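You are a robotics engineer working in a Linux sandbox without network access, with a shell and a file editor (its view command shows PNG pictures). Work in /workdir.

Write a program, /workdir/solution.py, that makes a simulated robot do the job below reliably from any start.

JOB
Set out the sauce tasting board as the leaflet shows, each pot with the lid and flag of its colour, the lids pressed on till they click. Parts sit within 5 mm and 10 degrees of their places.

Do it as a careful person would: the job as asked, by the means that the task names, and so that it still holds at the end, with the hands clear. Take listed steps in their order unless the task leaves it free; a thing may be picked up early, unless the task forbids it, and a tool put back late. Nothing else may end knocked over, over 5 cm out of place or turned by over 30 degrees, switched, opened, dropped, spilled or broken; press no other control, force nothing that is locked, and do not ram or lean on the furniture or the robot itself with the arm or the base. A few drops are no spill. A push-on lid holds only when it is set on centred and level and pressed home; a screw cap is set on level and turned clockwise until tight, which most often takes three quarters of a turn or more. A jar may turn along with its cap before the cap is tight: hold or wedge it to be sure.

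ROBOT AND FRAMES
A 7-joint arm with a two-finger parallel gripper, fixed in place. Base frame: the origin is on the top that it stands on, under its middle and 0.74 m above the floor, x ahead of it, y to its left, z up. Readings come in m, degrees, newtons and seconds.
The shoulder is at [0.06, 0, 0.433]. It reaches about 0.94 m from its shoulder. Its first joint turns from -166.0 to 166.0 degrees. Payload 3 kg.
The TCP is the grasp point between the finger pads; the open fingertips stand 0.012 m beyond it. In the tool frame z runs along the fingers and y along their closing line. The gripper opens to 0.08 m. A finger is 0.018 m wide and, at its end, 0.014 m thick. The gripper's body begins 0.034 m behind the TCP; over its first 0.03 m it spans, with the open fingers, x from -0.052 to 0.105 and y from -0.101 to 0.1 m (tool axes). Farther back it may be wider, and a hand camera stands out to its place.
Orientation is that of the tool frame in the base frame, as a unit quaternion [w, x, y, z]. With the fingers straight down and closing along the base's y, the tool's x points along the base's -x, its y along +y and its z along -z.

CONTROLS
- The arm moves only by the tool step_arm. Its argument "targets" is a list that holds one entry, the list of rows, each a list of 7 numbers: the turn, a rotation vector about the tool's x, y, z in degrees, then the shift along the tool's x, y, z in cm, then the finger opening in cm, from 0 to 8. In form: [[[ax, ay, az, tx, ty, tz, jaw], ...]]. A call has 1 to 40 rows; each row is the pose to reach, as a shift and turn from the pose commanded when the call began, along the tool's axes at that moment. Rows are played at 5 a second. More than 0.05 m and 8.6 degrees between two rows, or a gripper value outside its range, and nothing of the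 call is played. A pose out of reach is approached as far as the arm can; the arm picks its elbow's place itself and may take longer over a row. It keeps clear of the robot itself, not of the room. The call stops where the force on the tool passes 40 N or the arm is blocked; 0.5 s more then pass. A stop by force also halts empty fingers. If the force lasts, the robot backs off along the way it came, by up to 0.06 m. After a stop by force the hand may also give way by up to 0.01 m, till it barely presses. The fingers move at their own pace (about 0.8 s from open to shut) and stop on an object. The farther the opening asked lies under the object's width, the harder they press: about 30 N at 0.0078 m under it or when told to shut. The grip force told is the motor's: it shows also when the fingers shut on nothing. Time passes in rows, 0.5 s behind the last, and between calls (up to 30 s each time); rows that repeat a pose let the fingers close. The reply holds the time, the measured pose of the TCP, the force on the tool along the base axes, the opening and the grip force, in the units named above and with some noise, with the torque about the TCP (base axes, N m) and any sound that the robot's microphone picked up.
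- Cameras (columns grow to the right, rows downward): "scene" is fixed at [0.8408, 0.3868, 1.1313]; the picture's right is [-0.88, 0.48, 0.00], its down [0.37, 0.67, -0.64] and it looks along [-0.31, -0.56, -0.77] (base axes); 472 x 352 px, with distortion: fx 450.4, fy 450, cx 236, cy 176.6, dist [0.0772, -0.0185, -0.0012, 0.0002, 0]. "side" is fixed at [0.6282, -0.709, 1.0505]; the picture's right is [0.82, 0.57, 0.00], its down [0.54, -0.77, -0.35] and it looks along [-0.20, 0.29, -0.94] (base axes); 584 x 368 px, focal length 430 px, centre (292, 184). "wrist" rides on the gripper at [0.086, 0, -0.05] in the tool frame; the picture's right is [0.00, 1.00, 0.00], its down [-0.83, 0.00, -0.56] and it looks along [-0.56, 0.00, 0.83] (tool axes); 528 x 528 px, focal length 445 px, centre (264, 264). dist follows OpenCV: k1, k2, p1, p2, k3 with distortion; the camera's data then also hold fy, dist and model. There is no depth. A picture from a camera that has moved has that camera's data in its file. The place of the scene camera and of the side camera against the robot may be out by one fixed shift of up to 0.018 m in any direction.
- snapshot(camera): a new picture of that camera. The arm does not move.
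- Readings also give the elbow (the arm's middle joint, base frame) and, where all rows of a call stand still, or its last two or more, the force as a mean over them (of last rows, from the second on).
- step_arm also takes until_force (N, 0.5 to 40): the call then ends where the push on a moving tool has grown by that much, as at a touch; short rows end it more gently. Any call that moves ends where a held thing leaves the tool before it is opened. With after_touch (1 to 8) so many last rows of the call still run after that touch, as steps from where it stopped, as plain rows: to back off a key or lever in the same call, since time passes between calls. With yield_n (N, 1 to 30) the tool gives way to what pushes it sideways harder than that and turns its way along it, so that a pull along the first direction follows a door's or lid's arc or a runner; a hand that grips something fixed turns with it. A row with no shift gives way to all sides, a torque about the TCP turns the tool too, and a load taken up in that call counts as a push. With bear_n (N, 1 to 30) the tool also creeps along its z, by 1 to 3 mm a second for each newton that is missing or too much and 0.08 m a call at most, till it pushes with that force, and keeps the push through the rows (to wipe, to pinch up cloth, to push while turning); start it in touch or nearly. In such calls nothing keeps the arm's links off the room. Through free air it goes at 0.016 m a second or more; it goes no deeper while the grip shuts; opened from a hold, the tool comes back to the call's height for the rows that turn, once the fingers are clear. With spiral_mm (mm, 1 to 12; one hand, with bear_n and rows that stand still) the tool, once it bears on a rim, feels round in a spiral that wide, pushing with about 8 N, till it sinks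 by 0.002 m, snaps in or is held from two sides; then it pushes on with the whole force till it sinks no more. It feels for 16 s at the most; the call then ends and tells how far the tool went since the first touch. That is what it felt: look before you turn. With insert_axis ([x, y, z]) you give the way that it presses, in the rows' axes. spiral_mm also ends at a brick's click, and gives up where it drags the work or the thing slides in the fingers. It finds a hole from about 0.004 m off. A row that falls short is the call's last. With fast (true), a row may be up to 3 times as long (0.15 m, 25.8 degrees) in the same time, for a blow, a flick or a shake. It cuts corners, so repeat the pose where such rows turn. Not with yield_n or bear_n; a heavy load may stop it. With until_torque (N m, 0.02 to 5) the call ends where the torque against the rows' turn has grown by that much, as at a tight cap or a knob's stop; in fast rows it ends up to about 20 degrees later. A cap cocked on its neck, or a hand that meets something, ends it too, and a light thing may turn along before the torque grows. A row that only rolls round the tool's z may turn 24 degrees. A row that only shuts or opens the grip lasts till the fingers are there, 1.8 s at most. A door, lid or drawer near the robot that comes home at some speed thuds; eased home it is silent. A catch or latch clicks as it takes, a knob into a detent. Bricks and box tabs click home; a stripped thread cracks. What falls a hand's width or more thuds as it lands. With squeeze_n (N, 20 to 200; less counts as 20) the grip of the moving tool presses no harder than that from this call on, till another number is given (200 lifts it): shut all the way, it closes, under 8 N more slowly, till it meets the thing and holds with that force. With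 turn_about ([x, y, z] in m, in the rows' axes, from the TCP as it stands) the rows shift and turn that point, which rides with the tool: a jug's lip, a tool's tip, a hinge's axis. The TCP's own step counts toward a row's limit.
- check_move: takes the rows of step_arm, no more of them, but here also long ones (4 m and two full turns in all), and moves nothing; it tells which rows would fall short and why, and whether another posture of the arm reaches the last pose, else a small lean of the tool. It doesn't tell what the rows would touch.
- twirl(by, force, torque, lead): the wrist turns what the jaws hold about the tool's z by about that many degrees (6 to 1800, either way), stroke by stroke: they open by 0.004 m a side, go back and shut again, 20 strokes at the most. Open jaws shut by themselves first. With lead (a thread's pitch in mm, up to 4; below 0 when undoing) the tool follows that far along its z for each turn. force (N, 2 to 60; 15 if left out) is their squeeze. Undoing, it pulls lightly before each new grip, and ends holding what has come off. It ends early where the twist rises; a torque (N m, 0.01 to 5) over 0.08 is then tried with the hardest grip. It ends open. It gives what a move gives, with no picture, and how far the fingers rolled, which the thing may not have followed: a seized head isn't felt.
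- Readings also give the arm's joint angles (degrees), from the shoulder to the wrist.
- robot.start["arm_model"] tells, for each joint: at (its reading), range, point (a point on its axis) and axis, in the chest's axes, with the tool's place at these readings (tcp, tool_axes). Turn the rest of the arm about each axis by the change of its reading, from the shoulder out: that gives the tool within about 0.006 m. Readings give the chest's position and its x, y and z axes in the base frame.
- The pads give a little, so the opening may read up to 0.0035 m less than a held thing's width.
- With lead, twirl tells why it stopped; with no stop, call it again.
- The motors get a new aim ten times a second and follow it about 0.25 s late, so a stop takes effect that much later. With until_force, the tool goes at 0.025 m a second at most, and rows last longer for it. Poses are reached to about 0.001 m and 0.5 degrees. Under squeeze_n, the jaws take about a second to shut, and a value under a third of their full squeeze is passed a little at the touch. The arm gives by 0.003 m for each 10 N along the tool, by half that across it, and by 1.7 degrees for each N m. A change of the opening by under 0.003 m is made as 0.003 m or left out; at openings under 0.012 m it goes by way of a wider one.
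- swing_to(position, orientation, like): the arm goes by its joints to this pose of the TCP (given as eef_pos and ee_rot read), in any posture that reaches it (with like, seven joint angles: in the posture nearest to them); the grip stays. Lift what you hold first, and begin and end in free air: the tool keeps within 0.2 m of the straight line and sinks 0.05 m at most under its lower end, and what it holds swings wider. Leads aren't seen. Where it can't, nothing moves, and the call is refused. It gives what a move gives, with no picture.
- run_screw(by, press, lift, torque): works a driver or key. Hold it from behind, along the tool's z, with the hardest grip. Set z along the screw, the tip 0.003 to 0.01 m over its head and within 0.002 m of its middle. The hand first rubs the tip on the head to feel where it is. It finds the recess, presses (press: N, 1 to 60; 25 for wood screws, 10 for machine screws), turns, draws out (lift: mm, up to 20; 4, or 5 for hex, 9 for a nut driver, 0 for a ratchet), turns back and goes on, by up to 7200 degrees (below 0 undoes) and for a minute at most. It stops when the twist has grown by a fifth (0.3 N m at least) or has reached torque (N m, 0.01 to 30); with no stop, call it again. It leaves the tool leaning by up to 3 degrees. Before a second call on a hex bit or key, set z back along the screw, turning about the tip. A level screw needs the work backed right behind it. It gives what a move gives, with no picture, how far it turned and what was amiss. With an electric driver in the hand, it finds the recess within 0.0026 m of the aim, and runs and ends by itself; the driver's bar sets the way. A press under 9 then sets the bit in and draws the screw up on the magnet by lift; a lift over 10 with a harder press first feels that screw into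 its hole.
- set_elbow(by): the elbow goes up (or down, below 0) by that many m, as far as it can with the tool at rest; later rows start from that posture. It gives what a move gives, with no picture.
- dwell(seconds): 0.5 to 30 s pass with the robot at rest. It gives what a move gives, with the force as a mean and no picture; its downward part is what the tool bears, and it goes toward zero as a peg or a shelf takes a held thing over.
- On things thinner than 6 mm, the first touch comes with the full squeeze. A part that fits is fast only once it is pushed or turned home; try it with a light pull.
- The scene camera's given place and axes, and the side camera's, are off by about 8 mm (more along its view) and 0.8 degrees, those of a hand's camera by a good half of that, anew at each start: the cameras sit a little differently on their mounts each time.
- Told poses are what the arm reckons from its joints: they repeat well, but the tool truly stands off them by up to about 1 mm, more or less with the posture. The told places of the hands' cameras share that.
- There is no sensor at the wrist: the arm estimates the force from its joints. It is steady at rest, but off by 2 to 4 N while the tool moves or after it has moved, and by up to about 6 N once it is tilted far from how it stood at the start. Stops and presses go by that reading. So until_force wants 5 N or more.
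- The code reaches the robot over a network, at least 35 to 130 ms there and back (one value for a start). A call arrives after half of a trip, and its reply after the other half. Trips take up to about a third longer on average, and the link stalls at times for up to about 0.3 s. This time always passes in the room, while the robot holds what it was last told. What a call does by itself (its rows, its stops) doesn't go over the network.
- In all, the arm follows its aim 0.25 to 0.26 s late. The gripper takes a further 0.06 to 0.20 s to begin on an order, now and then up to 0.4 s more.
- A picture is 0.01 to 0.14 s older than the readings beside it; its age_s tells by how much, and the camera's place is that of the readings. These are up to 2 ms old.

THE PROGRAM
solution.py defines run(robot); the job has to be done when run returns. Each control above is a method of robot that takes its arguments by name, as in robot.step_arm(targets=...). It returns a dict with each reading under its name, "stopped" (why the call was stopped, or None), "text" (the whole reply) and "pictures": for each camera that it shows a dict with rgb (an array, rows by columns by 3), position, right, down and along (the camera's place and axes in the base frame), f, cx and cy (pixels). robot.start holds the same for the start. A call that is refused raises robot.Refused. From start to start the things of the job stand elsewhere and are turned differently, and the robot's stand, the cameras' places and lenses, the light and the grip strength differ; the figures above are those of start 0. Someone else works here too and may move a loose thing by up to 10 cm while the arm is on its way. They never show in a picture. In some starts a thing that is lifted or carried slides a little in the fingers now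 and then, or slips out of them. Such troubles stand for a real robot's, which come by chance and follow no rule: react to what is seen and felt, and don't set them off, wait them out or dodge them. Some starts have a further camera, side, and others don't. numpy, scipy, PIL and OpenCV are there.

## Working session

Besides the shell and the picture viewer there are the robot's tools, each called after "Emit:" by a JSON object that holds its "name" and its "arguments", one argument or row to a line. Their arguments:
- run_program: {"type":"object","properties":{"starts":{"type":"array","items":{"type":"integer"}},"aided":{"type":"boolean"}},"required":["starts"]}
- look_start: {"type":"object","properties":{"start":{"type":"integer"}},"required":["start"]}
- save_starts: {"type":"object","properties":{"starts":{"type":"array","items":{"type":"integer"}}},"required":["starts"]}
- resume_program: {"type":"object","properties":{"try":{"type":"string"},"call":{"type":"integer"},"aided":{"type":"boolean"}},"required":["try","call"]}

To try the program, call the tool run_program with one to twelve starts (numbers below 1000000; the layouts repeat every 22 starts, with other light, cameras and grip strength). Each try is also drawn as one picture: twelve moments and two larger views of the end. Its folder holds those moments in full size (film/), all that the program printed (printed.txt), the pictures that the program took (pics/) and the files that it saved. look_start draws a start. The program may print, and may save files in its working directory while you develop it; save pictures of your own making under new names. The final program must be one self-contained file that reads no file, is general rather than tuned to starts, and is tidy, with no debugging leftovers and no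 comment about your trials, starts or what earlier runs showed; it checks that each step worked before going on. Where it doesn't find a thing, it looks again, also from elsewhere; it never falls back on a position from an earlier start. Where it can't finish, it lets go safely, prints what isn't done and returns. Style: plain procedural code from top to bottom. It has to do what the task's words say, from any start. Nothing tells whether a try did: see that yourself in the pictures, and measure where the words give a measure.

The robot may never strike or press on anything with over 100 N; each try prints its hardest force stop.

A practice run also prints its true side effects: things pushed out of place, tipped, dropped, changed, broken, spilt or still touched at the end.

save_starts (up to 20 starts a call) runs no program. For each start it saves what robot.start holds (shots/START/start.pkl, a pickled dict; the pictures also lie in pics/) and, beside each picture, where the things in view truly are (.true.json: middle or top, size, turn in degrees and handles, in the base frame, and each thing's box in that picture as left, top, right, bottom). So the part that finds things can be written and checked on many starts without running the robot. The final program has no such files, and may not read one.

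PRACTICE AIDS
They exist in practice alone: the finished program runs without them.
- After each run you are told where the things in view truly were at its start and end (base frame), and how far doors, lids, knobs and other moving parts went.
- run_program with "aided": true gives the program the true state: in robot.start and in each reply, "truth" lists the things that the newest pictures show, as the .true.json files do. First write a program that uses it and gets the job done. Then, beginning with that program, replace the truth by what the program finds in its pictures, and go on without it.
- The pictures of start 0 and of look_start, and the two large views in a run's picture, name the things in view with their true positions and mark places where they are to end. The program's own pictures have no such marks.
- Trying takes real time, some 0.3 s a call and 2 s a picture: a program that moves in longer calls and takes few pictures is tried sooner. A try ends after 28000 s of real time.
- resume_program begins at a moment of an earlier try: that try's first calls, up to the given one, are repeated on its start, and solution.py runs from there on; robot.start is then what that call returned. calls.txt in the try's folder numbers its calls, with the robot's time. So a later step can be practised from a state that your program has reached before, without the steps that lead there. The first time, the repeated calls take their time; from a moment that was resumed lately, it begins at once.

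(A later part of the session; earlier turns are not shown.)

```bash
cd /workdir && cat src/c_see.py
```

```text
# ---------------------------------------------------------------- pictures

TONE_MIX = np.array([[0.3, 1.5, 0.0], [0.5, -1.5, 1.5], [0.2, 0.0, -1.5]], np.float32)
HUES = {"red": (1, 6, 0.2, 0.7), "orange": (13, 6.5, 0.25, 0.9), "yellow": (59, 9, 0.2, 0.9), "green": (133, 30, 0.05, 0.4)}


def snap():
    """A picture of the hand camera, with the pose of the tool that took it."""
    picture, tool = S.robot.snapshot(camera="wrist")["pictures"]["wrist"], S.tool.copy()
    axes = np.array([picture["right"], picture["down"], picture["along"]]).T
    tool[:3, :3] = Rotation.from_matrix(axes @ LENS[:3, :3].T).as_matrix()
    rgb = cv2.GaussianBlur(picture["rgb"].astype(np.float32), (0, 0), 0.8)
    return SimpleNamespace(rgb=rgb, tone=np.sqrt(rgb + 4) @ TONE_MIX, tool=tool, width=S.reply["width"], maps={},
                           f=picture["f"], centre=np.array([picture["cx"], picture["cy"]]) - 0.5)


def look_at(target, heading, slant, away):
    """A picture of the target from the nearest direction that the arm can take, in a list; empty if there is none."""
    tools, costs = [], []
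    for swerve in range(-180, 180, 15):
        for tip in (0, -10, 10, -20, 20):
            tool = turn(z=heading + swerve) @ DOWN @ turn(y=34 - slant - tip)
            tools.append(shift(*target - apply(tool @ LENS, UP * away)) @ tool)
            costs.append((swerve / 60) ** 2 + (tip / 20) ** 2)
    costs, solids = 3 * postures(tools)[1] + costs, obstacles()
    S.jaw = S.jaw if S.held else 0.08
    for k in np.argsort(costs):
        if costs[k] < np.inf and gaps(apply(tools[k], hand(0.08)), solids).min() > 0.04:
            travel(tools[k])
            return [snap()]
    return []


def eye(view):
    return (view.tool @ S.lens)[:3, 3]


def project(view, points):
    local = apply(inv(view.tool @ S.lens), points)
    return view.centre + view.f * local[..., :2] / np.maximum(local[..., 2:], 1e-2)


def sample(image, pixels):
    sheet = pixels.reshape(-1, *pixels.shape[-2:]).astype(np.float32, copy=False)
    values = cv2.remap(image, sheet, None, cv2.INTER_LINEAR, borderMode=cv2.BORDER_REPLICATE)
    return values.reshape(pixels.shape[:-1] + image.shape[2:])


def set_masks(views, hides=lambda view, part: False):
    """Marks where each picture is hidden neither by the fingers nor by the parts that count as hiding."""
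    for view in views:
        bodies = [apply(view.tool, finger) for finger in fingers(view.width)]
        for part in S.parts:
            if part.pose is not None and hides(view, part):
                pose = view.tool @ inv(S.grip) if part is S.held else part.pose
                bodies += [apply(pose, body) for body in BODIES[part.kind] + [STICKS] * (part.kind == "cup")]
        mask = np.ones(view.rgb.shape[:2], np.float32)
        for body in bodies:
            cv2.fillConvexPoly(mask, cv2.convexHull(project(view, body).round().astype(np.int32)), 0)
        view.mask = cv2.erode(mask, np.ones((7, 7)), borderValue=0)


def likeness(view, colour):
    """How much each pixel looks like the colour. Glare and clear walls leave the hue in linear light unchanged."""
    if colour not in view.maps:
        level = np.log((cv2.GaussianBlur(view.rgb, (0, 0), 1) + 12) / (S.grey + 12))
        red, green, blue = np.exp(2.2 * level).transpose(2, 0, 1)
        hue, vivid = np.degrees(np.arctan2(green - blue, red - green)), np.ptp(level, axis=2)
        for name, (middle, spread, pale, full) in HUES.items():
            off = ((hue - middle) / spread) ** 2
            view.maps[name] = np.exp(-off * off) * np.sqrt(np.clip((vivid - pale) / (full - pale), 0, 1))
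        view.maps["black"] = np.clip(-1.2 - 3 * level[..., 1], 0, 1) * np.clip(1 + 12 * (level[..., 2] - level[..., 0]), 0, 1)
        view.maps["white"] = np.clip(5 * level[..., 2], 0, 1) * np.clip(2 - 10 * vivid, 0, 1)
    return view.maps[colour]


def agreement(views, colour, points):
    """The mean likeness of points in space over the pictures that show them, if two or more do."""
    total = sum(sample(np.dstack([likeness(view, colour) * view.mask, view.mask]), project(view, points)) for view in views)
    return total[..., 0] / (total[..., 1] + 0.7) * (total[..., 1] > 1.5)


def edge_map(view, blur):
    """Edge strength (up to 1) times cosine and sine of twice the edge's direction."""
    if blur not in view.maps:
        smooth, scale = cv2.GaussianBlur(view.tone, (0, 0), blur), np.hypot(blur, 1) / 8
        gx, gy = (cv2.Sobel(smooth, cv2.CV_32F, *order, scale=scale) for order in ((1, 0), (0, 1)))
        xx, xy, yy = (gx * gx).sum(2), (gx * gy).sum(2), (gy * gy).sum(2)
        view.maps[blur] = np.dstack([xx - yy, 2 * xy]) / (xx + yy + 0.04)[..., None]
    return view.maps[blur]


def doubled(normals):
    return np.c_[normals[:, 0] ** 2 - normals[:, 1] ** 2, 2 * normals[:, 0] * normals[:, 1]]


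# ---------------------------------------------------------------- fitting lines to edges

def loop_lines(corners, spacing):
    """Rows of point and direction along a closed line."""
    sides = np.roll(corners, -1, 0) - corners
    ends = np.cumsum(norm(sides, axis=1))
    count = max(8, int(ends[-1] / spacing))
    along = (np.arange(count) + 0.5) * ends[-1] / count
    k = np.searchsorted(ends, along)
    ways = unit(sides[k])
    return np.hstack([corners[k] + sides[k] - ways * (ends[k] - along)[:, None], ways])


def rectangle(half_x, half_y):
    return np.array([[1, 1, 0], [-1, 1, 0], [-1, -1, 0], [1, -1, 0]]) * [half_x, half_y, 0]


def drawn(view, pose, lines):
    """Where the lines fall in the picture, and their normals there."""
    pixels, ahead = project(view, apply(pose, [lines[:, :3], lines[:, :3] + 1e-4 * lines[:, 3:]]))
    return pixels, unit(ahead - pixels)[:, ::-1] * [1, -1]


def find_edges(view, pose, lines, reach):
    """For line points with an edge within reach: the point, the edge's pixel, and the normal weighted by its clearness."""
    pixels, normals = drawn(view, pose, lines)
    steps = np.arange(-reach - 2, reach + 2.1, 0.5)
    beside = (normals[:, ::-1] * [1, -1])[:, None, None] * np.array([-2, -0.7, 0.7, 2])[:, None]
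    spots = pixels[:, None, None] + normals[:, None, None] * steps[:, None, None] + beside
    profile = sample(view.tone, spots.reshape(len(lines), -1, 2)).reshape(len(lines), -1, 4, 3).mean(2)
    slope = norm(profile[:, 2:] - profile[:, :-2], axis=2)
    before, here, after, steps = slope[:, :-2], slope[:, 1:-1], slope[:, 2:], steps[2:-2]
    clear = here ** 2 / (here ** 2 + 0.02) * ((here >= before) & (here > after))
    best = np.arange(len(lines)), (clear * np.sqrt(here) * np.exp(-(steps / reach) ** 2)).argmax(1)
    fraction = (before - after)[best] / np.minimum((before - 2 * here + after)[best], -1e-6) / 4
    edges = pixels + (steps[best[1]] + np.clip(fraction, -0.25, 0.25))[:, None] * normals
    keep = (sample(view.mask, pixels) > 0.9) & (clear[best] > 0.15)
    return lines[keep, :3], edges[keep], (normals * clear[best][:, None])[keep]


def misses(views, pose, edges):
    return np.concatenate([((project(view, apply(pose, points)) - pixels) * normals).sum(1)
                           for view, (points, pixels, normals) in zip(views, edges)])


def settle(model, views, pose, pivot, slack, reaches=(5, 4, 3, 2, 1.5)):
    """Pulls the lines that model(view, pose) gives onto edges, moving about the pivot by some slack (mm, degrees)."""
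    values, stiff, start = np.zeros(6), 1 / np.array(slack, float) ** 2, inv(pivot) @ pose
    for reach in reaches:
        edges = [find_edges(view, pose, model(view, pose), reach) for view in views]
        for _ in range(2):
            left, *moved = (misses(views, pivot @ nudge(values + step) @ start, edges) for step in np.eye(7, 6, -1) * 0.01)
            slope, trust = (np.array(moved) - left) / 0.01, 0.5 / (1 + (3 * left / reach) ** 2)
            values -= np.linalg.solve(slope * trust @ slope.T + np.diag(stiff), slope * trust @ left + stiff * values)
        pose = pivot @ nudge(values) @ start
    return pose


def on_edges(model, views, pose):
    """From 0 to 1: how much of the model's visible lines lies on edges."""
    total, count = 0, 15
    for view in views:
        pixels, normals = drawn(view, pose, model(view, pose))
        seen = sample(view.mask, pixels)
        total += (sample(edge_map(view, 1.0), pixels) * doubled(normals)).sum(1) @ seen
        count += seen.sum()
    return total / count


def best_slide(view, pose, lines, slides):
    """The pose after the slide that lays most of the lines on edges, and how many points then match."""
    seen = sample(edge_map(view, 1.5) * view.mask[..., None], project(view, apply(pose, lines[:, :3]) + slides[:, None]))
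    match = (seen * doubled(drawn(view, pose, lines)[1])).sum((1, 2))
    return shift(*slides[match.argmax()]) @ pose, match.max()


def best_overlay(chart, cell, pattern, headings):
    """Lays pattern(turn) = (points, values) over a map, x down its rows; the best match and its pose from the corner."""
    best = (0, None)
    for heading in headings:
        points, values = pattern(turn(z=heading))
        cells = (points[:, :2] / cell).round().astype(int)
        stencil = np.zeros((*np.ptp(cells, axis=0) + 1, *chart.shape[2:]), np.float32)
        np.add.at(stencil, tuple((cells - cells.min(0)).T), values)
        _, match, _, at = cv2.minMaxLoc(cv2.matchTemplate(chart, stencil, cv2.TM_CCORR))
        best = max(best, (match, shift(*(at[::-1] - cells.min(0)) * cell) @ turn(z=heading)), key=first_item)
    return best


def sheet_of(corner, rows, columns, cell, z):
    """The points of a map that starts at the corner's pose."""
    x, y = np.indices((rows, columns)) * cell
    return apply(corner, np.dstack([x, y, np.full_like(x, z)]))


# ---------------------------------------------------------------- the board and the leaflet

BOARD_LINES = np.vstack(
    [loop_lines(rectangle(0.08, 0.17), 0.005)]
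    + [loop_lines(ring(0.0222) + [POT_ROW, y, 0], 0.003) for y in COLUMN.values()]
    + [loop_lines(rectangle(0.0022, 0.0053) + [FLAG_ROW, y, 0], 0.0015) for y in COLUMN.values()]
    + [loop_lines(ring(0.02) + [CUP_ROW, y, 0], 0.003) for y in CUP_COLUMN.values()]
    + [loop_lines(ring(0.0043) + [x, y, 0], 0.0015) for y in HANDLE_COLUMN for x in (-0.04, 0.04)]
) + [0, 0, BOARD_TOP, 0, 0, 0]


def board_model(view, pose):
    return BOARD_LINES


def spot_board(centre):
    """Looks down on a spot and searches the picture for the board's pattern of wells."""
    views = look_at(centre, np.degrees(np.arctan2(centre[1], centre[0])), 8, 0.62)
    set_masks(views, lambda view, part: part is S.held)
    for view in views:
        corner = shift(*centre[:2] - 0.51)
        pixels = project(view, sheet_of(corner, 341, 341, 0.003, BOARD_TOP))
        edges = edge_map(SimpleNamespace(tone=sample(view.tone, pixels), maps={}), 0.8) * sample(view.mask, pixels)[..., None]
        match, pose = best_overlay(edges / len(BOARD_LINES), 0.003, lambda spin: (
            apply(spin, BOARD_LINES[:, :3]), -doubled(apply(spin, BOARD_LINES[:, 3:])[:, 1::-1])), range(0, 360, 2))
        if pose is not None:
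            return match, corner @ pose
    return 0, None


def calibrate(views):
    """Fits the camera's seat on the hand and the board's pose to pictures from several sides."""
    set_masks(views)
    slid = [best_slide(view, S.board, BOARD_LINES[::3], grid(-0.03, 0.03, -0.03, 0.03, -0.012, 0.012, 0.003)) for view in views]
    views = [view for view, (_, match) in zip(views, slid) if match > 40]
    guesses = [pose for pose, match in slid if match > 40]
    board, values = S.board, np.zeros(10)
    if len(views) < 3:
        return False

    def errors(values):
        S.lens = LENS @ nudge(values)
        S.board = board @ nudge([*values[6:9], 0, 0, values[9]])
        return np.r_[misses(views, S.board, edges), values[:3] * 0.03, values[3:6] * 0.3, np.full(100, 0.4 * values[8])]

    for reach in (5, 4, 2, 1.5):
        edges = [find_edges(view, guess, BOARD_LINES, reach) for view, guess in zip(views, guesses)]
        values = least_squares(errors, values, loss="soft_l1", f_scale=reach / 5).x
        errors(values)
        guesses = [S.board] * len(views)
    return on_edges(board_model, views, S.board) > 0.5


def see_board(views, pivot):
    """The board's pose as these pictures show it, or None if it is not about where it was."""
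    set_masks(views, lambda view, part: True)
    slid = max((best_slide(view, S.board, BOARD_LINES[::2], grid(-0.009, 0.009, -0.009, 0.009, 0, 0, 0.001))[::-1]
                for view in views), key=first_item)[1]
    poses = [settle(board_model, views, pose, pivot, [3, 3, 1.5, 0.1, 0.1, 1], (7, 5, 3, 2, 1.5)) for pose in (S.board, slid)]
    match, pose = max(((on_edges(board_model, views, pose), pose) for pose in poses), key=first_item)
    return pose if match > 0.35 else None


def mat_grey(views):
    """The colour that the grey mat has in these pictures."""
    points = apply(S.station, grid(0.09, 0.14, -0.37, 0.37, MAT_TOP, MAT_TOP, 0.01))
    seen = np.vstack([sample(np.dstack([view.rgb, view.mask]), project(view, points)) for view in views])
    return np.median(seen[seen[:, 3] > 0.9, :3], axis=0)


def leaflet_solid(views):
    """The room that the leaning leaflet takes up; if it is not seen, all of the table behind the mat."""
    set_masks(views)
    corner = S.station @ shift(-0.5, -0.7)
    white = agreement(views, "white", sheet_of(corner, 125, 350, 0.004, 0.005))
    points = grid(-0.02, 0.02, -0.23, 0.23, 0, 0, 0.004)
    signs = np.where((points[:, 0] < 0) & (np.abs(points[:, 1]) < 0.21), 2, -2) / len(points)
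    match, foot = best_overlay(white, 0.004, lambda spin: (apply(spin, points), signs), range(-40, 41))
    if match < 0.25:
        return solid(S.station, -0.5, -0.16, -0.3, 0.3, 0, 0.27)
    return solid(corner @ foot @ turn(y=-30), -0.15, 0.006, -0.218, 0.218, -0.01, 0.31)
```

```bash
cd /workdir && cat src/d_parts.py
```

```text
# ---------------------------------------------------------------- finding the parts

LEAST_FIT = {"pot": 0.48, "lid": 0.75, "cup": 0.58, "flag": 0.58, "handle": 0.55}


def rim_lines(radius, z, outward, upward):
    lines = loop_lines(ring(radius, z), 0.0025)
    return np.c_[lines, outward * lines[:, :2] / radius, np.full(len(lines), upward)]


# Rims and corners that show only from close by: rows of point, direction and the side that they are seen from.
DETAILS = {"pot": np.vstack([rim_lines(0.0255, 0.042, 0, 1), rim_lines(0.0243, 0.042, 0, 1)]),
           "lid": np.zeros((0, 9)),
           "cup": np.vstack([rim_lines(0.023, 0.06, 1, 0), rim_lines(0.021, 0.06, 1, 0)]),
           "flag": np.array([[x, side * y, z, 1, 0, 0, 0, side * out, up] for x in np.linspace(-0.001, 0.001, 6) for side in (1, -1)
                             for y, z, out, up in ((0.0044, 0.0009, 1, -0.25), (0.0044, 0.0009, 1, -0.3), (0.0178, 0.0562, 1, 0),
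                                                   (0.0178, 0.0798, 1, 0), (0.0178, 0.0798, 0, 1))]),
           "handle": np.vstack([rim_lines(0.006, 0.0515 * end, 0, end) for end in (1, -1)]) @ np.kron(np.eye(3), BAR[:3, :3].T)
           + 0.064 * np.eye(9)[2]}


def outline(view, kind, pose, spacing=0.003, floor=-1.0):
    """The part's visible outline and rims in its own frame, less what is sunk under the floor."""
    def around(body):
        hull = cv2.convexHull(project(view, apply(pose, body)).astype(np.float32), returnPoints=False)
        return loop_lines(body[hull[:, 0]], spacing)

    main, *others = map(around, BODIES[kind])
    pixels, normals = drawn(view, pose, main)
    others = [lines[(drawn(view, pose, lines)[0] @ normals.T - (pixels * normals).sum(1)).max(1) > 2] for lines in others]
    seen_from, details = apply(inv(pose), eye(view)), DETAILS[kind]
    if kind in ROUND:
        foot, top = RIMS[kind]
        others += [around(top)] if seen_from[2] > top[0, 2] else [around(foot)] if seen_from[2] < 0 else []
    if norm(seen_from) < 0.25:
        others.append(details[((seen_from - details[:, :3]) * details[:, 6:]).sum(1) > 0, :6])
    lines = np.vstack([main, *others])
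    heights = apply(pose, lines[:, :3])[:, 2]
    return lines[heights >= min(floor, np.median(heights))]


def part_model(kind, pose=None):
    """A model for settle. Given a pose, it leaves out what a well, slot or rack hides there."""
    floor = -1.0
    if pose is not None and tilt(pose) < 15:
        floor = max([-1.0] + [2 * body.half[2] - 1 for body in supports()[2:] if distance(pose[:3, 3], body) < -0.004])
    return lambda view, at: outline(view, kind, at, 0.0025, floor)


def showing(views, point):
    """The pictures that show the point, the nearest first."""
    views = [view for view in views if sample(view.mask, project(view, point + ring(0.015, 0, 6))).mean() > 0.45]
    return sorted(views, key=lambda view: norm(eye(view) - point))


def ball(reach, step):
    points = grid(-reach, reach, -reach, reach, -reach, reach, 1.001 * step)
    return points[norm(points, axis=1) < reach + step / 2]


def rough_poses(part, views, poses, slides, step, count):
    """The slid poses whose outlines fit edges and colour best and that are not sunk in the table."""
    centre = heart(part.kind, poses[0])
    match = np.array([-9.0 * (apply(pose, FILLING[part.kind])[:, 2].min() + slides[:, 2] < -0.005) for pose in poses])
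    for view in views:
        moves = (project(view, centre + slides) - project(view, centre)).astype(np.float32)[:, None]
        blur = max(1.0, round(0.4 * step * view.f / norm(centre - eye(view))))
        like = cv2.GaussianBlur(likeness(view, part.colour), (0, 0), 1.5 * blur)
        borders = [cv2.Sobel(like, cv2.CV_32F, *order, scale=-0.4 * blur) for order in ((1, 0), (0, 1))]
        cues = np.dstack([edge_map(view, blur), *borders]) * view.mask[..., None]
        for k, pose in enumerate(poses):
            pixels, normals = drawn(view, pose, outline(view, part.kind, pose, 0.007))
            seen = sample(cues, pixels.astype(np.float32) + moves).reshape(len(slides), -1)
            match[k] += seen @ np.c_[doubled(normals), normals].astype(np.float32).ravel() / len(pixels)
    best = []
    while len(best) < count and match.max() > -np.inf:
        k, at = np.unravel_index(match.argmax(), match.shape)
        best.append(shift(*slides[at]) @ poses[k])
        match[k, norm(slides - slides[at], axis=1) < 0.013] = -np.inf
    return best


def fitness(part, views, pose):
    """How far the fit at this pose exceeds the least that is believed: by edges, colour and resting on something."""
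    core = apply(pose, (UP * HEART[part.kind] + FILLING[part.kind][:3 * len(BODIES[part.kind][0])]) / 2)
    colour = np.mean([sample(likeness(view, part.colour), project(view, core)).mean() for view in views])
    table, mat, *others = gaps(apply(pose, FILLING[part.kind]), obstacles(but=part))
    resting = min(table, mat) > -0.006 and min(table, mat, *others) < 0.006
    S.dbg = colour, resting
    return on_edges(part_model(part.kind, pose), views, pose) * min(1, colour / 0.12) * resting - LEAST_FIT[part.kind]


def mask_all_before(part, centre, views):
    set_masks(views, lambda view, other: other is not part and (
        other is S.held or norm(heart(other.kind, other.pose) - eye(view)) < norm(centre - eye(view))))


def fit(part, views, poses, reach):
    """The fitness of the best pose near any of the given ones, and that pose."""
    centre = heart(part.kind, poses[0])
    mask_all_before(part, centre, views)
    views, best = showing(views, centre)[:6], (-1, None)
    if len(views) < 2:
        return best
    poses = rough_poses(part, views[:4], poses, ball(reach, 0.006), 0.006, 24)
    for pose in rough_poses(part, views, poses, ball(0.006, 0.002), 0.002, 7):
        slack = [5, 5, 5, 15, 15, 0.1 if part.kind in ROUND else 15]
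        pose = settle(part_model(part.kind, pose), views, pose, pose @ shift(z=HEART[part.kind]), slack)
        best = max(best, (fitness(part, views, pose), pose), key=first_item)
    return best


def attitudes(kind, leans=range(0, 181, 18)):
    """Ways that a part may stand or lie, at most 18 degrees apart."""
    return [turn(z=heading) @ turn(y=lean) @ turn(z=roll) for lean in leans
            for heading in np.linspace(0, 360, 1 + int(20 * np.sin(np.radians(lean)) ** 0.6), endpoint=False)
            for roll in ([0] if kind in ROUND else range(0, 180, 30))]


def usual_attitudes(kind):
    """Upright, tipped by the mat's edge or on its side; flags and handles as a rack holds them."""
    leans = {"pot": (0, 20, 82), "lid": (0, 10, 20), "cup": (0, 18, 86)}
    return attitudes(kind, leans[kind]) if kind in ROUND else [stood_up(S.station)]


def colour_spots(views, colour):
    """Places where the pictures agree on a colour, the clearest first."""
    set_masks(views)
    space = np.array([sheet_of(S.station @ shift(-0.32, -0.66), 125, 265, 0.005, z) for z in np.arange(0.002, 0.11, 0.006)])
    agreed = ndimage.gaussian_filter(agreement(views, colour, space) ** 2, 1.5)
    peaks = (agreed == ndimage.maximum_filter(agreed, 7)) & (agreed > 0.01)
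    return space[peaks][np.argsort(-agreed[peaks])]


def believe(part, pose):
    """Notes a part's pose: upright if nearly so, and resting on what is just under it."""
    if tilt(pose) < 4:
        pose = shift(*heart(part.kind, pose)) @ stood_up(pose) @ shift(z=-HEART[part.kind])
    near = [gap for gap in gaps(apply(pose, FILLING[part.kind]), supports()) if abs(gap) < 0.004]
    part.pose = shift(z=-min(near, default=0)) @ pose
    part.hints = [heart(part.kind, part.pose)]


def find_by_colour(part, views, spots, turns):
    """Tries the part at the spots that nothing known accounts for, and at its place. Near misses are kept as hints."""
    known, fits = obstacles()[len(supports()):], []
    for spot in [spot for spot in spots if gaps(spot[None], known).min() > 0.004][:7] + [heart(part.kind, S.board @ part.place)]:
        fits.append(fit(part, views, [shift(*spot) @ spin @ shift(z=-HEART[part.kind]) for spin in turns], 0.036))
        if fits[-1][0] > 0.1:
            break
    fits.sort(key=first_item, reverse=True)
    part.hints = [heart(part.kind, pose) for score, pose in fits[:3] if score > -0.3]
    if fits and fits[0][0] > 0:
        believe(part, fits[0][1])


def find_parts(views):
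    """Brings what is known of the parts up to date with pictures from several sides."""
    spots = {}
    for ways in (usual_attitudes, attitudes):
        for part in sorted(S.parts, key=lambda part: "lid cup flag handle pot".index(part.kind)):
            set_masks(views)
            shown = part.pose is not None and len(showing(views, heart(part.kind, part.pose))) > 2
            if ways is usual_attitudes and shown and not covered(part):
                score, pose = fit(part, views, [part.pose], 0.006)
                if score > 0:
                    believe(part, pose)
                elif pose is not None:
                    part.pose = None
            if part.pose is None:
                if part.colour not in spots:
                    spots[part.colour] = colour_spots(views, part.colour)
                find_by_colour(part, views, spots[part.colour], ways(part.kind))


def covered(part):
    lids = [other.pose for other in S.parts if other.kind == "lid" and other.pose is not None]
    return part.kind == "pot" and any(norm(heart("lid", pose) - heart("pot", part.pose)) < 0.032 for pose in lids)


def confirm(part):
    """Takes one close picture. If the part is about where it is believed to be, that is refined; else it counts as lost."""
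    views, centre = [snap()], heart(part.kind, part.pose)
    mask_all_before(part, centre, views)
    leant, slides = [part.pose], grid(-0.007, 0.007, -0.007, 0.007, 0, 0, 0.001)
    if part.kind == "handle" and tilt(part.pose) < 15:
        leant, slides = [part.pose @ turn(*lean) for lean in grid(-7, 7, 0, 0, 0, 0, 1)], slides[norm(slides, axis=1) < 0.0015]
    poses = [part.pose] + rough_poses(part, views, leant, slides, 0.001, 1)
    slack = [1.5, 1.5, 0.3, 0.5, 0.5, 0.1 if part.kind in ROUND and tilt(part.pose) < 45 else 2]
    poses = [settle(part_model(part.kind, pose), views, pose, shift(*centre), slack) for pose in poses]
    score, pose = max(((fitness(part, views, pose), pose) for pose in poses), key=first_item)
    part.pose = None
    if score > -0.1:
        believe(part, pose)
    return part.pose is not None


def see_held(view):
    """Fits how the held part sits in the fingers, in which it may have slid, swung or, if it is a rod, rolled."""
    part, tool = S.held, view.tool
    pose, model = tool @ inv(S.grip), part_model(part.kind)
    ray = unit(heart(part.kind, pose) - eye(view))
    pivot = tool @ turn(y=np.degrees(np.arctan2(S.grip[2, 0], S.grip[2, 2])))
    rod = np.zeros(3) if part.kind != "handle" else UP if abs(S.grip[0, 1]) > 0.7 else np.array([1, 0, 0])
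    slides = apply(np.c_[np.cross(ray, tool[:3, 1]), tool[:3, 1], np.zeros((3, 2))], grid(-0.012, 0.012, -0.001, 0.001, 0, 0, 0.001))
    starts = [pose]
    set_masks([view])
    for swings in ([0], range(-24, 25, 3)):
        moved = [shift(*ray * depth) @ pivot @ turn(y=swing) @ turn(*rod * roll) @ inv(pivot) @ pose
                 for depth in np.arange(-0.009, 0.01, 0.0015) for swing in swings
                 for roll in (range(-12, 13, 2) if rod.any() and abs(swing) < 7 else [0])]
        starts += rough_poses(part, [view], moved, slides, 0.001, 2)
    slack, fits = [1.5, 0.7, 1.5, *3 * rod + [0.7, 1.5, 0.3]], []
    for start in starts:
        fitted = settle(model, [view], start, pivot, slack)
        change, match = inv(tool) @ fitted @ S.grip, on_edges(model, [view], fitted)
        fits.append((match - 4 * norm(change[:3, 3]) - 0.006 * norm(rotvec(change)), fitted))
    match, fitted = max(fits, key=first_item)
    S.dbg = match, [round(float(a), 2) for a, _ in fits]
    if match > 0.3:
        S.grip = inv(fitted) @ tool
        if part.kind == "flag" and abs(S.grip[0, 1]) > 0.7 and tilt(pose) < 20:
            correct_height(pose[2, 3] - fitted[2, 3])


def correct_height(rise):
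    """Moves the held part's believed foot up along the line of sight, the one way that a picture hardly tells."""
    pose = S.tool @ inv(S.grip)
    sight = unit((S.tool @ S.lens)[:3, 3] - pose[:3, 3])
    S.grip = inv(shift(*(sight / sight[2] if sight[2] > 0.5 else UP) * rise) @ pose) @ S.tool


def in_place(part):
    if part.pose is None:
        return False
    off = inv(S.board @ part.place) @ part.pose
    twist = 0 if part.kind in ROUND else np.degrees(np.arcsin(min(1, abs(off[1, 0]))))
    middle = UP * FILLING[part.kind][:, 2].max() / 2
    return norm(apply(off, middle) - middle) < 0.0045 and max(tilt(off), twist) < 9


def survey_views():
    """Pictures of the whole mat and the table around it, from three sides."""
    views, heading = [], rotvec(S.station)[2]
    for side, slant, stops in ((-100, 25, (-0.3, 0, 0.28)), (0, 12, (0.28, 0, -0.3)), (100, 25, (-0.3, 0, 0.28))):
        for y in stops:
            views += look_at(apply(S.station, [0.05, y, 0.02]), heading + side, slant + 8 * (y == 0), 0.48 if y else 0.42)
    return views


def views_around(point):
    heading = np.degrees(np.arctan2(point[1], point[0]))
    return [view for side, slant in ((-100, 25), (0, 15), (100, 25)) for view in look_at(point, heading + side, slant, 0.36)]
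```

```bash
cd /workdir && cat src/f_plan.py src/g_job.py src/z_dev.py
```

```text
# ---------------------------------------------------------------- choosing a grip

def grip_sites(kind, fine):
    """Where the fingers can close on a part, and how far the hand may lean there.

    back: the grasp point stays that far short. thin: the part's axis along which the fingertips have only that much room.
    """
    def site(pivot, width, leans, cost=0.0, back=0.0, thin=None):
        return SimpleNamespace(pivot=pivot, width=width, leans=leans, cost=cost, back=back, thin=thin)

    if kind == "pot":
        usual = [site(shift(z=0.034), 0.051, (0, 135)), site(shift(z=0.043), 0.051, (0, 60), 1)]
        further = [site(shift(z=z), 0.051, (0, 135), 2, 0.006) for z in (0.028, 0.038)]
    elif kind == "cup":
        usual = [site(shift(z=0.057), 0.046, (0, 70)), site(shift(z=0.047), 0.046, (0, 140), 1, 0.002)]
        further = [site(shift(z=z), 0.046, (0, 150), 2, 0.006) for z in (0.02, 0.032, 0.047)]
    elif kind == "lid":
        usual = [site(shift(z=0.006), 0.058, (0, 35), thin=(2, 0.0045))]
        further = [site(shift(z=0.009), 0.058, (0, 45), 2, thin=(2, 0.0045))]
    elif kind == "flag":
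        usual = [site(shift(z=0.069) @ turn(z=90), 0.004, (0, 70))]
        usual += [site(shift(z=0.06), 0.035, (30, 65), 3, thin=(0, 0.001))]
        further = [site(shift(z=0.067), 0.035, (80, 100), 3, thin=(0, 0.001))]
    else:
        usual = [site(shift(z=0.064) @ turn(x=roll), 0.013, (0, 25), 0, 0.002) for roll in range(-60, 61, 12)]
        usual += [site(shift(x, 0, 0.032) @ turn(z=90), 0.008, (36, 70), 3, thin=(1, 0.004)) for x in (-0.04, 0.04)]
        further = [site(shift(x, 0, 0.064) @ turn(x=roll), 0.013, (0, 30), 2, 0.007)
                   for x in (-0.022, 0, 0.022) for roll in range(-105, 106, 15)]
    return usual + further * fine


def ways_to_grip(kind, fine):
    """The tool at each site, leant about its closing line and drawn back until the part clears the palm."""
    ways = []
    for site in grip_sites(kind, fine):
        for lean in range(-144, 145, 6 if fine else 12):
            if not site.leans[0] <= abs(lean) <= site.leans[1]:
                continue
            pose, back = site.pivot @ DOWN @ turn(y=lean), site.back
            if site.thin:
                axis, room = site.thin
                back = 0.012 + (0.009 * abs(pose[axis, 0]) - room) / abs(pose[axis, 2])
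            needed = -0.03 - apply(inv(pose), FILLING[kind])[:, 2].min()
            if needed < 0.0095:
                ways.append(SimpleNamespace(pose=pose @ shift(z=-max(back, needed)), width=site.width, cost=site.cost,
                                            opening=site.width + (0.009 if fine and kind in ROUND else 0.013),
                                            flat=bool(site.thin) and kind != "lid", fine=fine))
    return ways


def crowding(tool, joints, opening, solids):
    """The cost of nearness to things, for the hand there and on its way in and out; inf if it would touch."""
    lifted = shift(z=0.05) @ tool
    stops = [tool, tool @ shift(z=-0.03), tool @ shift(z=-0.06), shift(z=0.025) @ tool, lifted, raised(lifted, 0.17)]
    tips = gaps(swept(np.vstack(fingers(opening)), stops[:2]), solids)
    if tips.min() < 0:
        return np.inf
    elbow, wrist = forward(joints[None])[1][0, [3, 5]]
    palm = min(gaps(swept(PALM, stops), solids).min(), gaps(np.linspace(wrist, elbow, 66), S.beside).min() - 0.05)
    if palm < 0.001:
        return np.inf
    return 4 * max(0, 1 - tips[2:].min() / 0.005) ** 2 + 5 * max(0, 1 - palm / 0.016) ** 2


def holds(part, pose, ways):
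    """For each way that works with the part at this pose: its cost, the way, and the best spin about the part's axis."""
    level = np.degrees(np.arctan2(pose[2, 1], pose[2, 0]))
    angles = level + np.arange(0, 360, 6 if ways[0].fine else 15) if part.kind in ROUND else (0, 180)
    spins, solids = np.array([turn(z=angle) for angle in angles]), obstacles(but=part)
    tools = np.array([pose @ spins @ way.pose for way in ways])
    leans = np.degrees(np.arccos(np.clip(-tools[..., 2, 2], -1, 1)))
    usable = (leans < 70) & (tools[..., 2, 0] > -0.6) & (np.abs(tools[..., 2, 1]) < 0.75)
    strains, joints = np.full(leans.shape, np.inf), np.zeros(leans.shape + (7,))
    if usable.any():
        joints[usable], strains[usable] = postures(tools[usable])
    costs = 3 * strains + (leans / 40) ** 2 + (2 * tools[..., 2, 1]) ** 2 + ((joints[..., 6] + 45) / 300) ** 2
    found = []
    for k, way in enumerate(ways):
        best = (np.inf, way, None)
        for i in np.argsort(costs[k]):
            if costs[k, i] < best[0]:
                cost = costs[k, i] + crowding(tools[k, i], joints[k, i], way.opening, solids)
                best = min(best, (cost, way, spins[i]), key=first_item)
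        found += [best] * (best[2] is not None)
    return found


def plan_transfer(part, picks, target):
    """The easiest of the picks with which the part can be put at the target, or None."""
    puts = holds(part, target, [way for _, way, _ in picks]) if picks else []
    plans = [SimpleNamespace(part=part, way=way, grip=spin @ way.pose, target=target @ last_spin @ inv(spin),
                             cost=way.cost + cost + last_cost, final=False)
             for cost, way, spin in picks for last_cost, last_way, last_spin in puts if last_way is way]
    return cheapest(plans)


def cheapest(plans):
    return min(filter(None, plans), key=lambda plan: plan.cost, default=None)


def free_spots(keep_off):
    """Three roomy spots on the mat that lie well within reach, if possible far from a point."""
    spots = apply(S.station, grid(MAT[0] + 0.04, MAT[1] - 0.05, MAT[2] + 0.04, MAT[3] - 0.04, MAT_TOP, MAT_TOP, 0.01))
    room = np.min([distance(spots + 0.004 * UP, body) for body in obstacles()[2:]], axis=0)
    awkward = 0.2 * np.abs(norm(spots[:, :2] - [0.06, 0], axis=1) - 0.48) + np.maximum(0, 0.18 - norm(spots - keep_off, axis=1))
    merit, best = np.where(room > 0.033, room - awkward, -np.inf), []
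    while len(best) < 3 and merit.max() > -np.inf:
        best.append(spots[merit.argmax()])
        merit[norm(spots - best[-1], axis=1) < 0.07] = -np.inf
    return best


def plan_stopover(part, picks, keep_off):
    """A plan that stands or lays the part on the mat so that it can go to its place from there."""
    upright = [np.eye(4)] * (part.kind in ROUND)
    lying = [turn(z=heading) @ LYING[part.kind] for heading in range(0, 360, 30) if part.kind in LYING]
    for spot in free_spots(keep_off):
        for attitudes in (upright, lying):
            plans = []
            for attitude in attitudes:
                points = apply(attitude, FILLING[part.kind])
                stop = shift(*spot - [*(points.min(0) + points.max(0))[:2] / 2, points[:, 2].min()]) @ attitude
                clear = gaps(apply(stop, FILLING[part.kind]), obstacles(but=part)[2:]).min() > 0.004
                plan = clear and tilt(stop) < tilt(part.pose) + 30 and plan_transfer(part, picks, stop)
                onward = plan and plan_transfer(part, holds(part, stop, ways_to_grip(part.kind, False)), S.board @ part.place)
                if onward:
                    plan.cost += onward.cost + 4
                    plans.append(plan)
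            if plans:
                return cheapest(plans)
    return None


def plan_move(part, fine):
    """A plan that takes the part to its place, or a step nearer to it; None if there is none."""
    picks = holds(part, part.pose, ways_to_grip(part.kind, fine))
    direct = plan_transfer(part, picks, S.board @ part.place)
    if direct:
        direct.final = True
    if direct and direct.cost < 8 or not picks:
        return direct
    return cheapest([direct, plan_stopover(part, picks, np.zeros(3))])


def plan_clearing(part):
    """A plan that sets aside the nearest pot, lid or cup that keeps the hand from the part."""
    centre = heart(part.kind, part.pose)
    loose = [(norm(heart(other.kind, other.pose) - centre), other) for other in S.parts
             if other is not part and other.kind in ROUND and other.pose is not None and not in_place(other)]
    for away, other in sorted(loose, key=first_item):
        plan = away < 0.14 and plan_stopover(other, holds(other, other.pose, ways_to_grip(other.kind, False)), centre)
        if plan:
            return plan
    return None


# ---------------------------------------------------------------- picking and putting

SQUEEZE = {"pot": 20, "lid": 40, "cup": 20, "flag": 40, "handle": 60}
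LID_PRESS = 28


def holding(width):
    return width / 2 < S.reply["width"] < width + 0.005 and "left the tool" not in S.reply["text"]


def let_go(opening):
    """Opens the fingers where they are and draws them back."""
    S.held, S.aim = None, S.tool
    set_jaw(opening)
    move(S.aim @ shift(z=-0.06), 0.015)


def lose(part):
    """Notes that the part has left the fingers somewhere here."""
    part.pose, part.hints = None, [S.tool[:3, 3] * [1, 1, 0] + BOARD_TOP * UP]
    let_go(max(S.reply["width"] + 0.01, 0.015))


def pick(plan):
    """Takes the part up. False if it was not there or did not stay in the fingers."""
    part, S.jaw = plan.part, plan.way.opening
    if not travel(part.pose @ plan.grip @ shift(z=-0.06)) or not confirm(part):
        return False
    goal = part.pose @ plan.grip
    play(in_rows([S.aim, goal @ shift(z=-0.04), goal], 0.005) + [goal], until_force=9)
    if norm(S.tool[:3, 3] - goal[:3, 3]) > 0.004:
        lose(part)
        return False
    if plan.way.flat:
        move(shift(z=-0.005) @ S.aim, 0.001, until_force=5)
    set_jaw(0, squeeze_n=SQUEEZE[part.kind])
    S.held, S.grip = part, plan.grip
    if not holding(plan.way.width) or not move(shift(z=0.05) @ S.aim, 0.01) and not holding(plan.way.width):
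        lose(part)
    return S.held is part


def follow_board(pose):
    """Notes the board's pose, if it was seen; what is set out on it goes along."""
    if pose is not None:
        for part in list(filter(in_place, S.parts)):
            part.pose = pose @ inv(S.board) @ part.pose
        S.board = pose


def insert(plan):
    """Lines the held part up with its place by eye and lowers it in; where it lands on the rim, it tries a little aside."""
    part, place = plan.part, inv(S.board) @ plan.target
    depth = POT_RIM - LID_SEAT if part.kind == "lid" else BOARD_TOP - WELL_FLOOR

    def over(height):
        return shift(z=depth + height) @ S.board @ place @ S.grip

    def look():
        view = snap()
        see_held(view)
        follow_board(see_board([view], S.board @ part.place))

    if not travel(over(0.03)):
        return
    look()
    for x, y in ((0, 0), (0, 0), (1, 0), (-1, 0), (0, 1), (0, -1), (2, 0), (-2, 0)):
        move(over(0.007), 0.01)
        if not holding(plan.way.width):
            return
        look()
        aside = shift(*S.tool[:2, :2] @ [x / 1000, y / 1000])
        S.clicked = False
        play(in_rows([S.aim, aside @ over(0.004), aside @ over(-depth - 0.005)], 0.002), until_force=6)
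        if S.tool[2, 3] < over(-depth / 2)[2, 3]:
            if part.kind == "lid":
                move(shift(z=-0.016) @ S.aim, 0.002, until_force=LID_PRESS)
            elif S.tool[2, 3] > over(0.002 - depth)[2, 3]:
                move(over(-depth - 0.003), 0.002, until_force=12)
            part.pressed = S.clicked
            return


def press_lid(lid):
    """Presses on the middle of a lid that lies on its pot until it clicks."""
    way = SimpleNamespace(pose=shift(z=0.028) @ DOWN, opening=0, fine=False)
    for _, _, spin in holds(lid, lid.pose, [way]):
        S.jaw, S.clicked = 0, False
        if travel(lid.pose @ spin @ way.pose @ shift(z=-0.04)):
            move(lid.pose @ spin @ way.pose)
            move(S.aim @ shift(z=0.025), 0.002, until_force=LID_PRESS)
            lid.pressed = S.clicked
            let_go(0.015)
            confirm(lid)


def set_down(plan):
    """Lowers the held part until it touches."""
    if travel(shift(z=0.04) @ plan.target @ S.grip):
        see_held(snap())
        move(shift(z=0.008) @ plan.target @ S.grip, 0.01)
        move(shift(z=-0.016) @ S.aim, 0.002, until_force=6)


def carry_out(plan):
    part = plan.part
    if not pick(plan):
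        return
    if plan.final:
        insert(plan)
    else:
        set_down(plan)
    if holding(plan.way.width):
        believe(part, plan.target)
        let_go(plan.way.opening)
        confirm(part)
    else:
        lose(part)


# ---------------------------------------------------------------- the job

def find_station():
    """Finds the board, then from several sides the camera's true seat, the leaflet and the parts."""
    fixed = [picture for name, picture in S.robot.start["pictures"].items() if name != "wrist"]
    aims = [picture["position"] - picture["along"] * picture["position"][2] / picture["along"][2] for picture in fixed]
    for centre in aims + [apply(turn(z=bearing), [0.45, 0, 0]) for bearing in (-60, -20, 20, 60)]:
        match, pose = spot_board(centre)
        if match > 0.45:
            S.board = S.station = pose
            views = survey_views()
            if calibrate(views):
                S.station = shift(z=-S.board[2, 3]) @ S.board
                S.grey = mat_grey(views)
                S.beside = [solid(S.station, *TRAY), solid(S.station, *TRAY_FOOD), leaflet_solid(views)]
                find_parts(views)
                return True
            S.lens = LENS
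    return False


def look_over(views):
    if views:
        follow_board(see_board(views, S.board))
        find_parts(views)


def search(part):
    """Looks where the part may be, then over the whole table, then closely at what that hints at."""
    for everywhere in (False, True):
        if everywhere and part.pose is None:
            look_over(survey_views())
        for hint in part.hints:
            if part.pose is None:
                look_over(views_around(hint))


def done(part):
    return in_place(part) and (part.kind != "lid" or part.pressed)


def do_step(kind):
    """Sets out all parts of a kind, the easiest first."""
    for _ in range(16):
        for part in S.parts:
            if part.kind == kind:
                search(part)
        todo = [part for part in S.parts if part.kind == kind and part.pose is not None and not done(part)]
        if not todo:
            return
        if any(map(in_place, todo)):
            press_lid(next(filter(in_place, todo)))
            continue
        plan = (cheapest(plan_move(part, False) for part in todo) or cheapest(plan_move(part, True) for part in todo)
                or cheapest(map(plan_clearing, todo)))
        if not plan:
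            return
        carry_out(plan)


def run(robot):
    S.robot, S.parts, S.held, S.jaw, S.clicked = robot, kit(), None, 0.08, False
    S.lens, S.board, S.station, S.beside = LENS, np.eye(4), np.eye(4), []
    take_reading(robot.start)
    S.aim = S.tool
    move(raised(S.aim, 0.4), 0.04)
    if not find_station():
        print("Not done: the board was not found, so nothing is set out.")
        return
    for kind in ("pot", "lid", "flag", "cup", "handle"):
        do_step(kind)
    look_over(survey_views())
    left = [f"{part.colour} {part.kind}" for part in S.parts if not done(part)]
    print("Not done: " + ", ".join(left) if left else "The board is set out.")


# ================= development logging (not part of the final program)
import pickle, copy, traceback, time
_L = SimpleNamespace(t=0, n=0, snaps=[], truth=[], f=None, depth=0)
_NAMES={'maple':'yellow','ginger':'orange','chilli':'red','herb':'green','celery':'green','carrot':'orange','board':'black'}
_MID={'pot':.021,'lid':.006,'cup':.0452,'flag':.04,'handle':.0355}
def _log(*a):
    _L.f.write(f'{_L.t:6.1f} #{_L.n} '+' '*_L.depth+' '.join(map(str,a))+'\n'); _L.f.flush()
def _v(x,k=1000,d=1): return '['+' '.join(f'{k*a:.{d}f}' for a in x)+']'
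def _nm(p): return p.colour+'_'+p.kind+(('+' if p.place[1,3]>0 else '-') if p.kind=='handle' else '')
def _err(p,pose):
    if pose is None: return 'LOST'
    m=apply(pose,UP*_MID[p.kind]); s=f'at {_v(m,1000,0)} tilt {tilt(pose):.0f}'
    T=[t for t in _L.truth if t['name'].split()[-1]==p.kind and _NAMES.get(t['name'].split()[0],t['name'].split()[0])==p.colour and 'centre' in t]
    if not T: return s
    t=min(T,key=lambda t:norm(t['centre']-m)); return s+f" err {_v(m-t['centre'])} ttilt {t['tilt']}"
class _R:
    def __init__(s,r): s.r=r; s.start=r.start; s.Refused=r.Refused
    def __getattr__(s,name):
        def call(**k):
            _L.n+=1
            try: r=getattr(s.r,name)(**k)
            except Exception as e: _log('!!REFUSED',name,e); raise
            _L.t=r.get('t',_L.t)
            if name=='snapshot':
                _L.truth=r.get('truth',[]); p=r['pictures']['wrist']
                _L.snaps.append(dict(n=_L.n,pic={a:b for a,b in p.items() if a!='rgb'},truth=_L.truth,state=copy.deepcopy({a:b for a,b in vars(S).items() if a!='robot'})))
            elif name=='check_move':
                if 'fall short' in r['text']: _log('check:',r['text'][:300].replace('\n','|'))
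            else:
                extra=[l for l in r['text'].split('\n') if 'heard' in l or 'out of reach' in l]; o={a:b for a,b in k.items() if a not in('targets','position','orientation','like')}
                _log('.',name[:5],len(k['targets'][0]) if 'targets' in k else '',o or '',_v(r['eef_pos']),'F',_v(r['contact_force'],1,0),f"w{r['width']*1000:.1f}",'q',_v(r['joint angles'],1,0),('!' if not o else '')+'STOP '+r['stopped'][:150] if r['stopped'] else '',[e[:150] for e in extra] or '')
                if 'spiral_mm' in k: _log('   ',r['text'][:400].replace('\n','|'))
            return r
        return call
def _wrap(name,before=None,after=None):
    f=globals()[name]
    def g(*a,**k):
        c=before(*a,**k) if before else None
        _L.depth+=1
        try: r=f(*a,**k)
        finally: _L.depth-=1
        if after: after(r,c,*a,**k)
        return r
    globals()[name]=g
def _d(a,b): d=inv(a)@b; return _v(d[:3,3])+_v(rotvec(d),1)
_wrap('spot_board',None,lambda r,c,*a:_log('spot_board',round(r[0],2)))
_wrap('calibrate',None,lambda r,c,*a:_log('calibrate',r,'lens',_d(LENS,S.lens),'board',_d(np.eye(4),S.board)))
_wrap('see_board',None,lambda r,c,v,pv:_log('see_board','!NONE' if r is None else _d(pv,r@inv(S.board)@pv)+' total '+_d(S.station,r)+f' {on_edges(board_model,v,r):.2f}'))
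_wrap('see_held',lambda v,*a:S.grip,lambda r,c,v,*a:_log('see_held',_d(np.eye(4),inv(S.grip)@c),S.dbg[1],_err(S.held,v.tool@inv(S.grip))))
def _fa(r,c,p,*a): _L.fs=max(getattr(_L,'fs',-9),r)
_wrap('fitness',None,_fa)
def _cb(p): _L.fs=-9; return p.pose
_wrap('confirm',_cb,lambda r,c,p:_log('confirm' if r else '!confirm',_nm(p),f'{_L.fs:.2f}',_err(p,p.pose),'moved '+_v(heart(p.kind,p.pose)-heart(p.kind,c)) if r else 'was '+_err(p,c),'inplace'*int(in_place(p))))
_wrap('fit',None,lambda r,c,p,v,ps,re:r[1] is not None and _log('. fit',_nm(p),len(ps),f'{r[0]:.2f}',_err(p,r[1])))
_wrap('find_parts',None,lambda r,c,v:_log('find_parts',len(v),'lost:',[_nm(p) for p in S.parts if p.pose is None]))
_wrap('carry_out',lambda p:_log('== PLAN',_nm(p.part),'final' if p.final else 'PARK',f'cost {p.cost:.1f} lean {180-tilt(p.part.pose@p.grip):.0f},{180-tilt(p.target@p.grip):.0f}','FINE'*p.way.fine),None)
_wrap('insert',lambda p:len(_L.snaps),lambda r,c,p:_log('insert',_nm(p.part),'pecks',len(_L.snaps)-c-1,'click'*S.clicked))
for _n in ('lose','press_lid'): _wrap(_n,lambda p,n=_n:_log('!'+n,_nm(p)))
_wrap('swing',lambda g:_log('swing'))
_wrap('travel',None,lambda r,c,g:r or _log('!travel failed'))
_run=run
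def run(robot):
    _L.f=open('log.txt','w'); t0=time.time()
    try: _run(_R(robot))
    except Exception: _log('!!EXC',traceback.format_exc()); print(traceback.format_exc()[-600:])
    finally:
        _log('END',[_nm(p) for p in S.parts if not done(p)],f'real {time.time()-t0:.0f}s pics {len(_L.snaps)}')
        pickle.dump(dict(start={k:v for k,v in robot.start.items() if k!='pictures'},snaps=_L.snaps),open('snaps.pkl','wb'))
```

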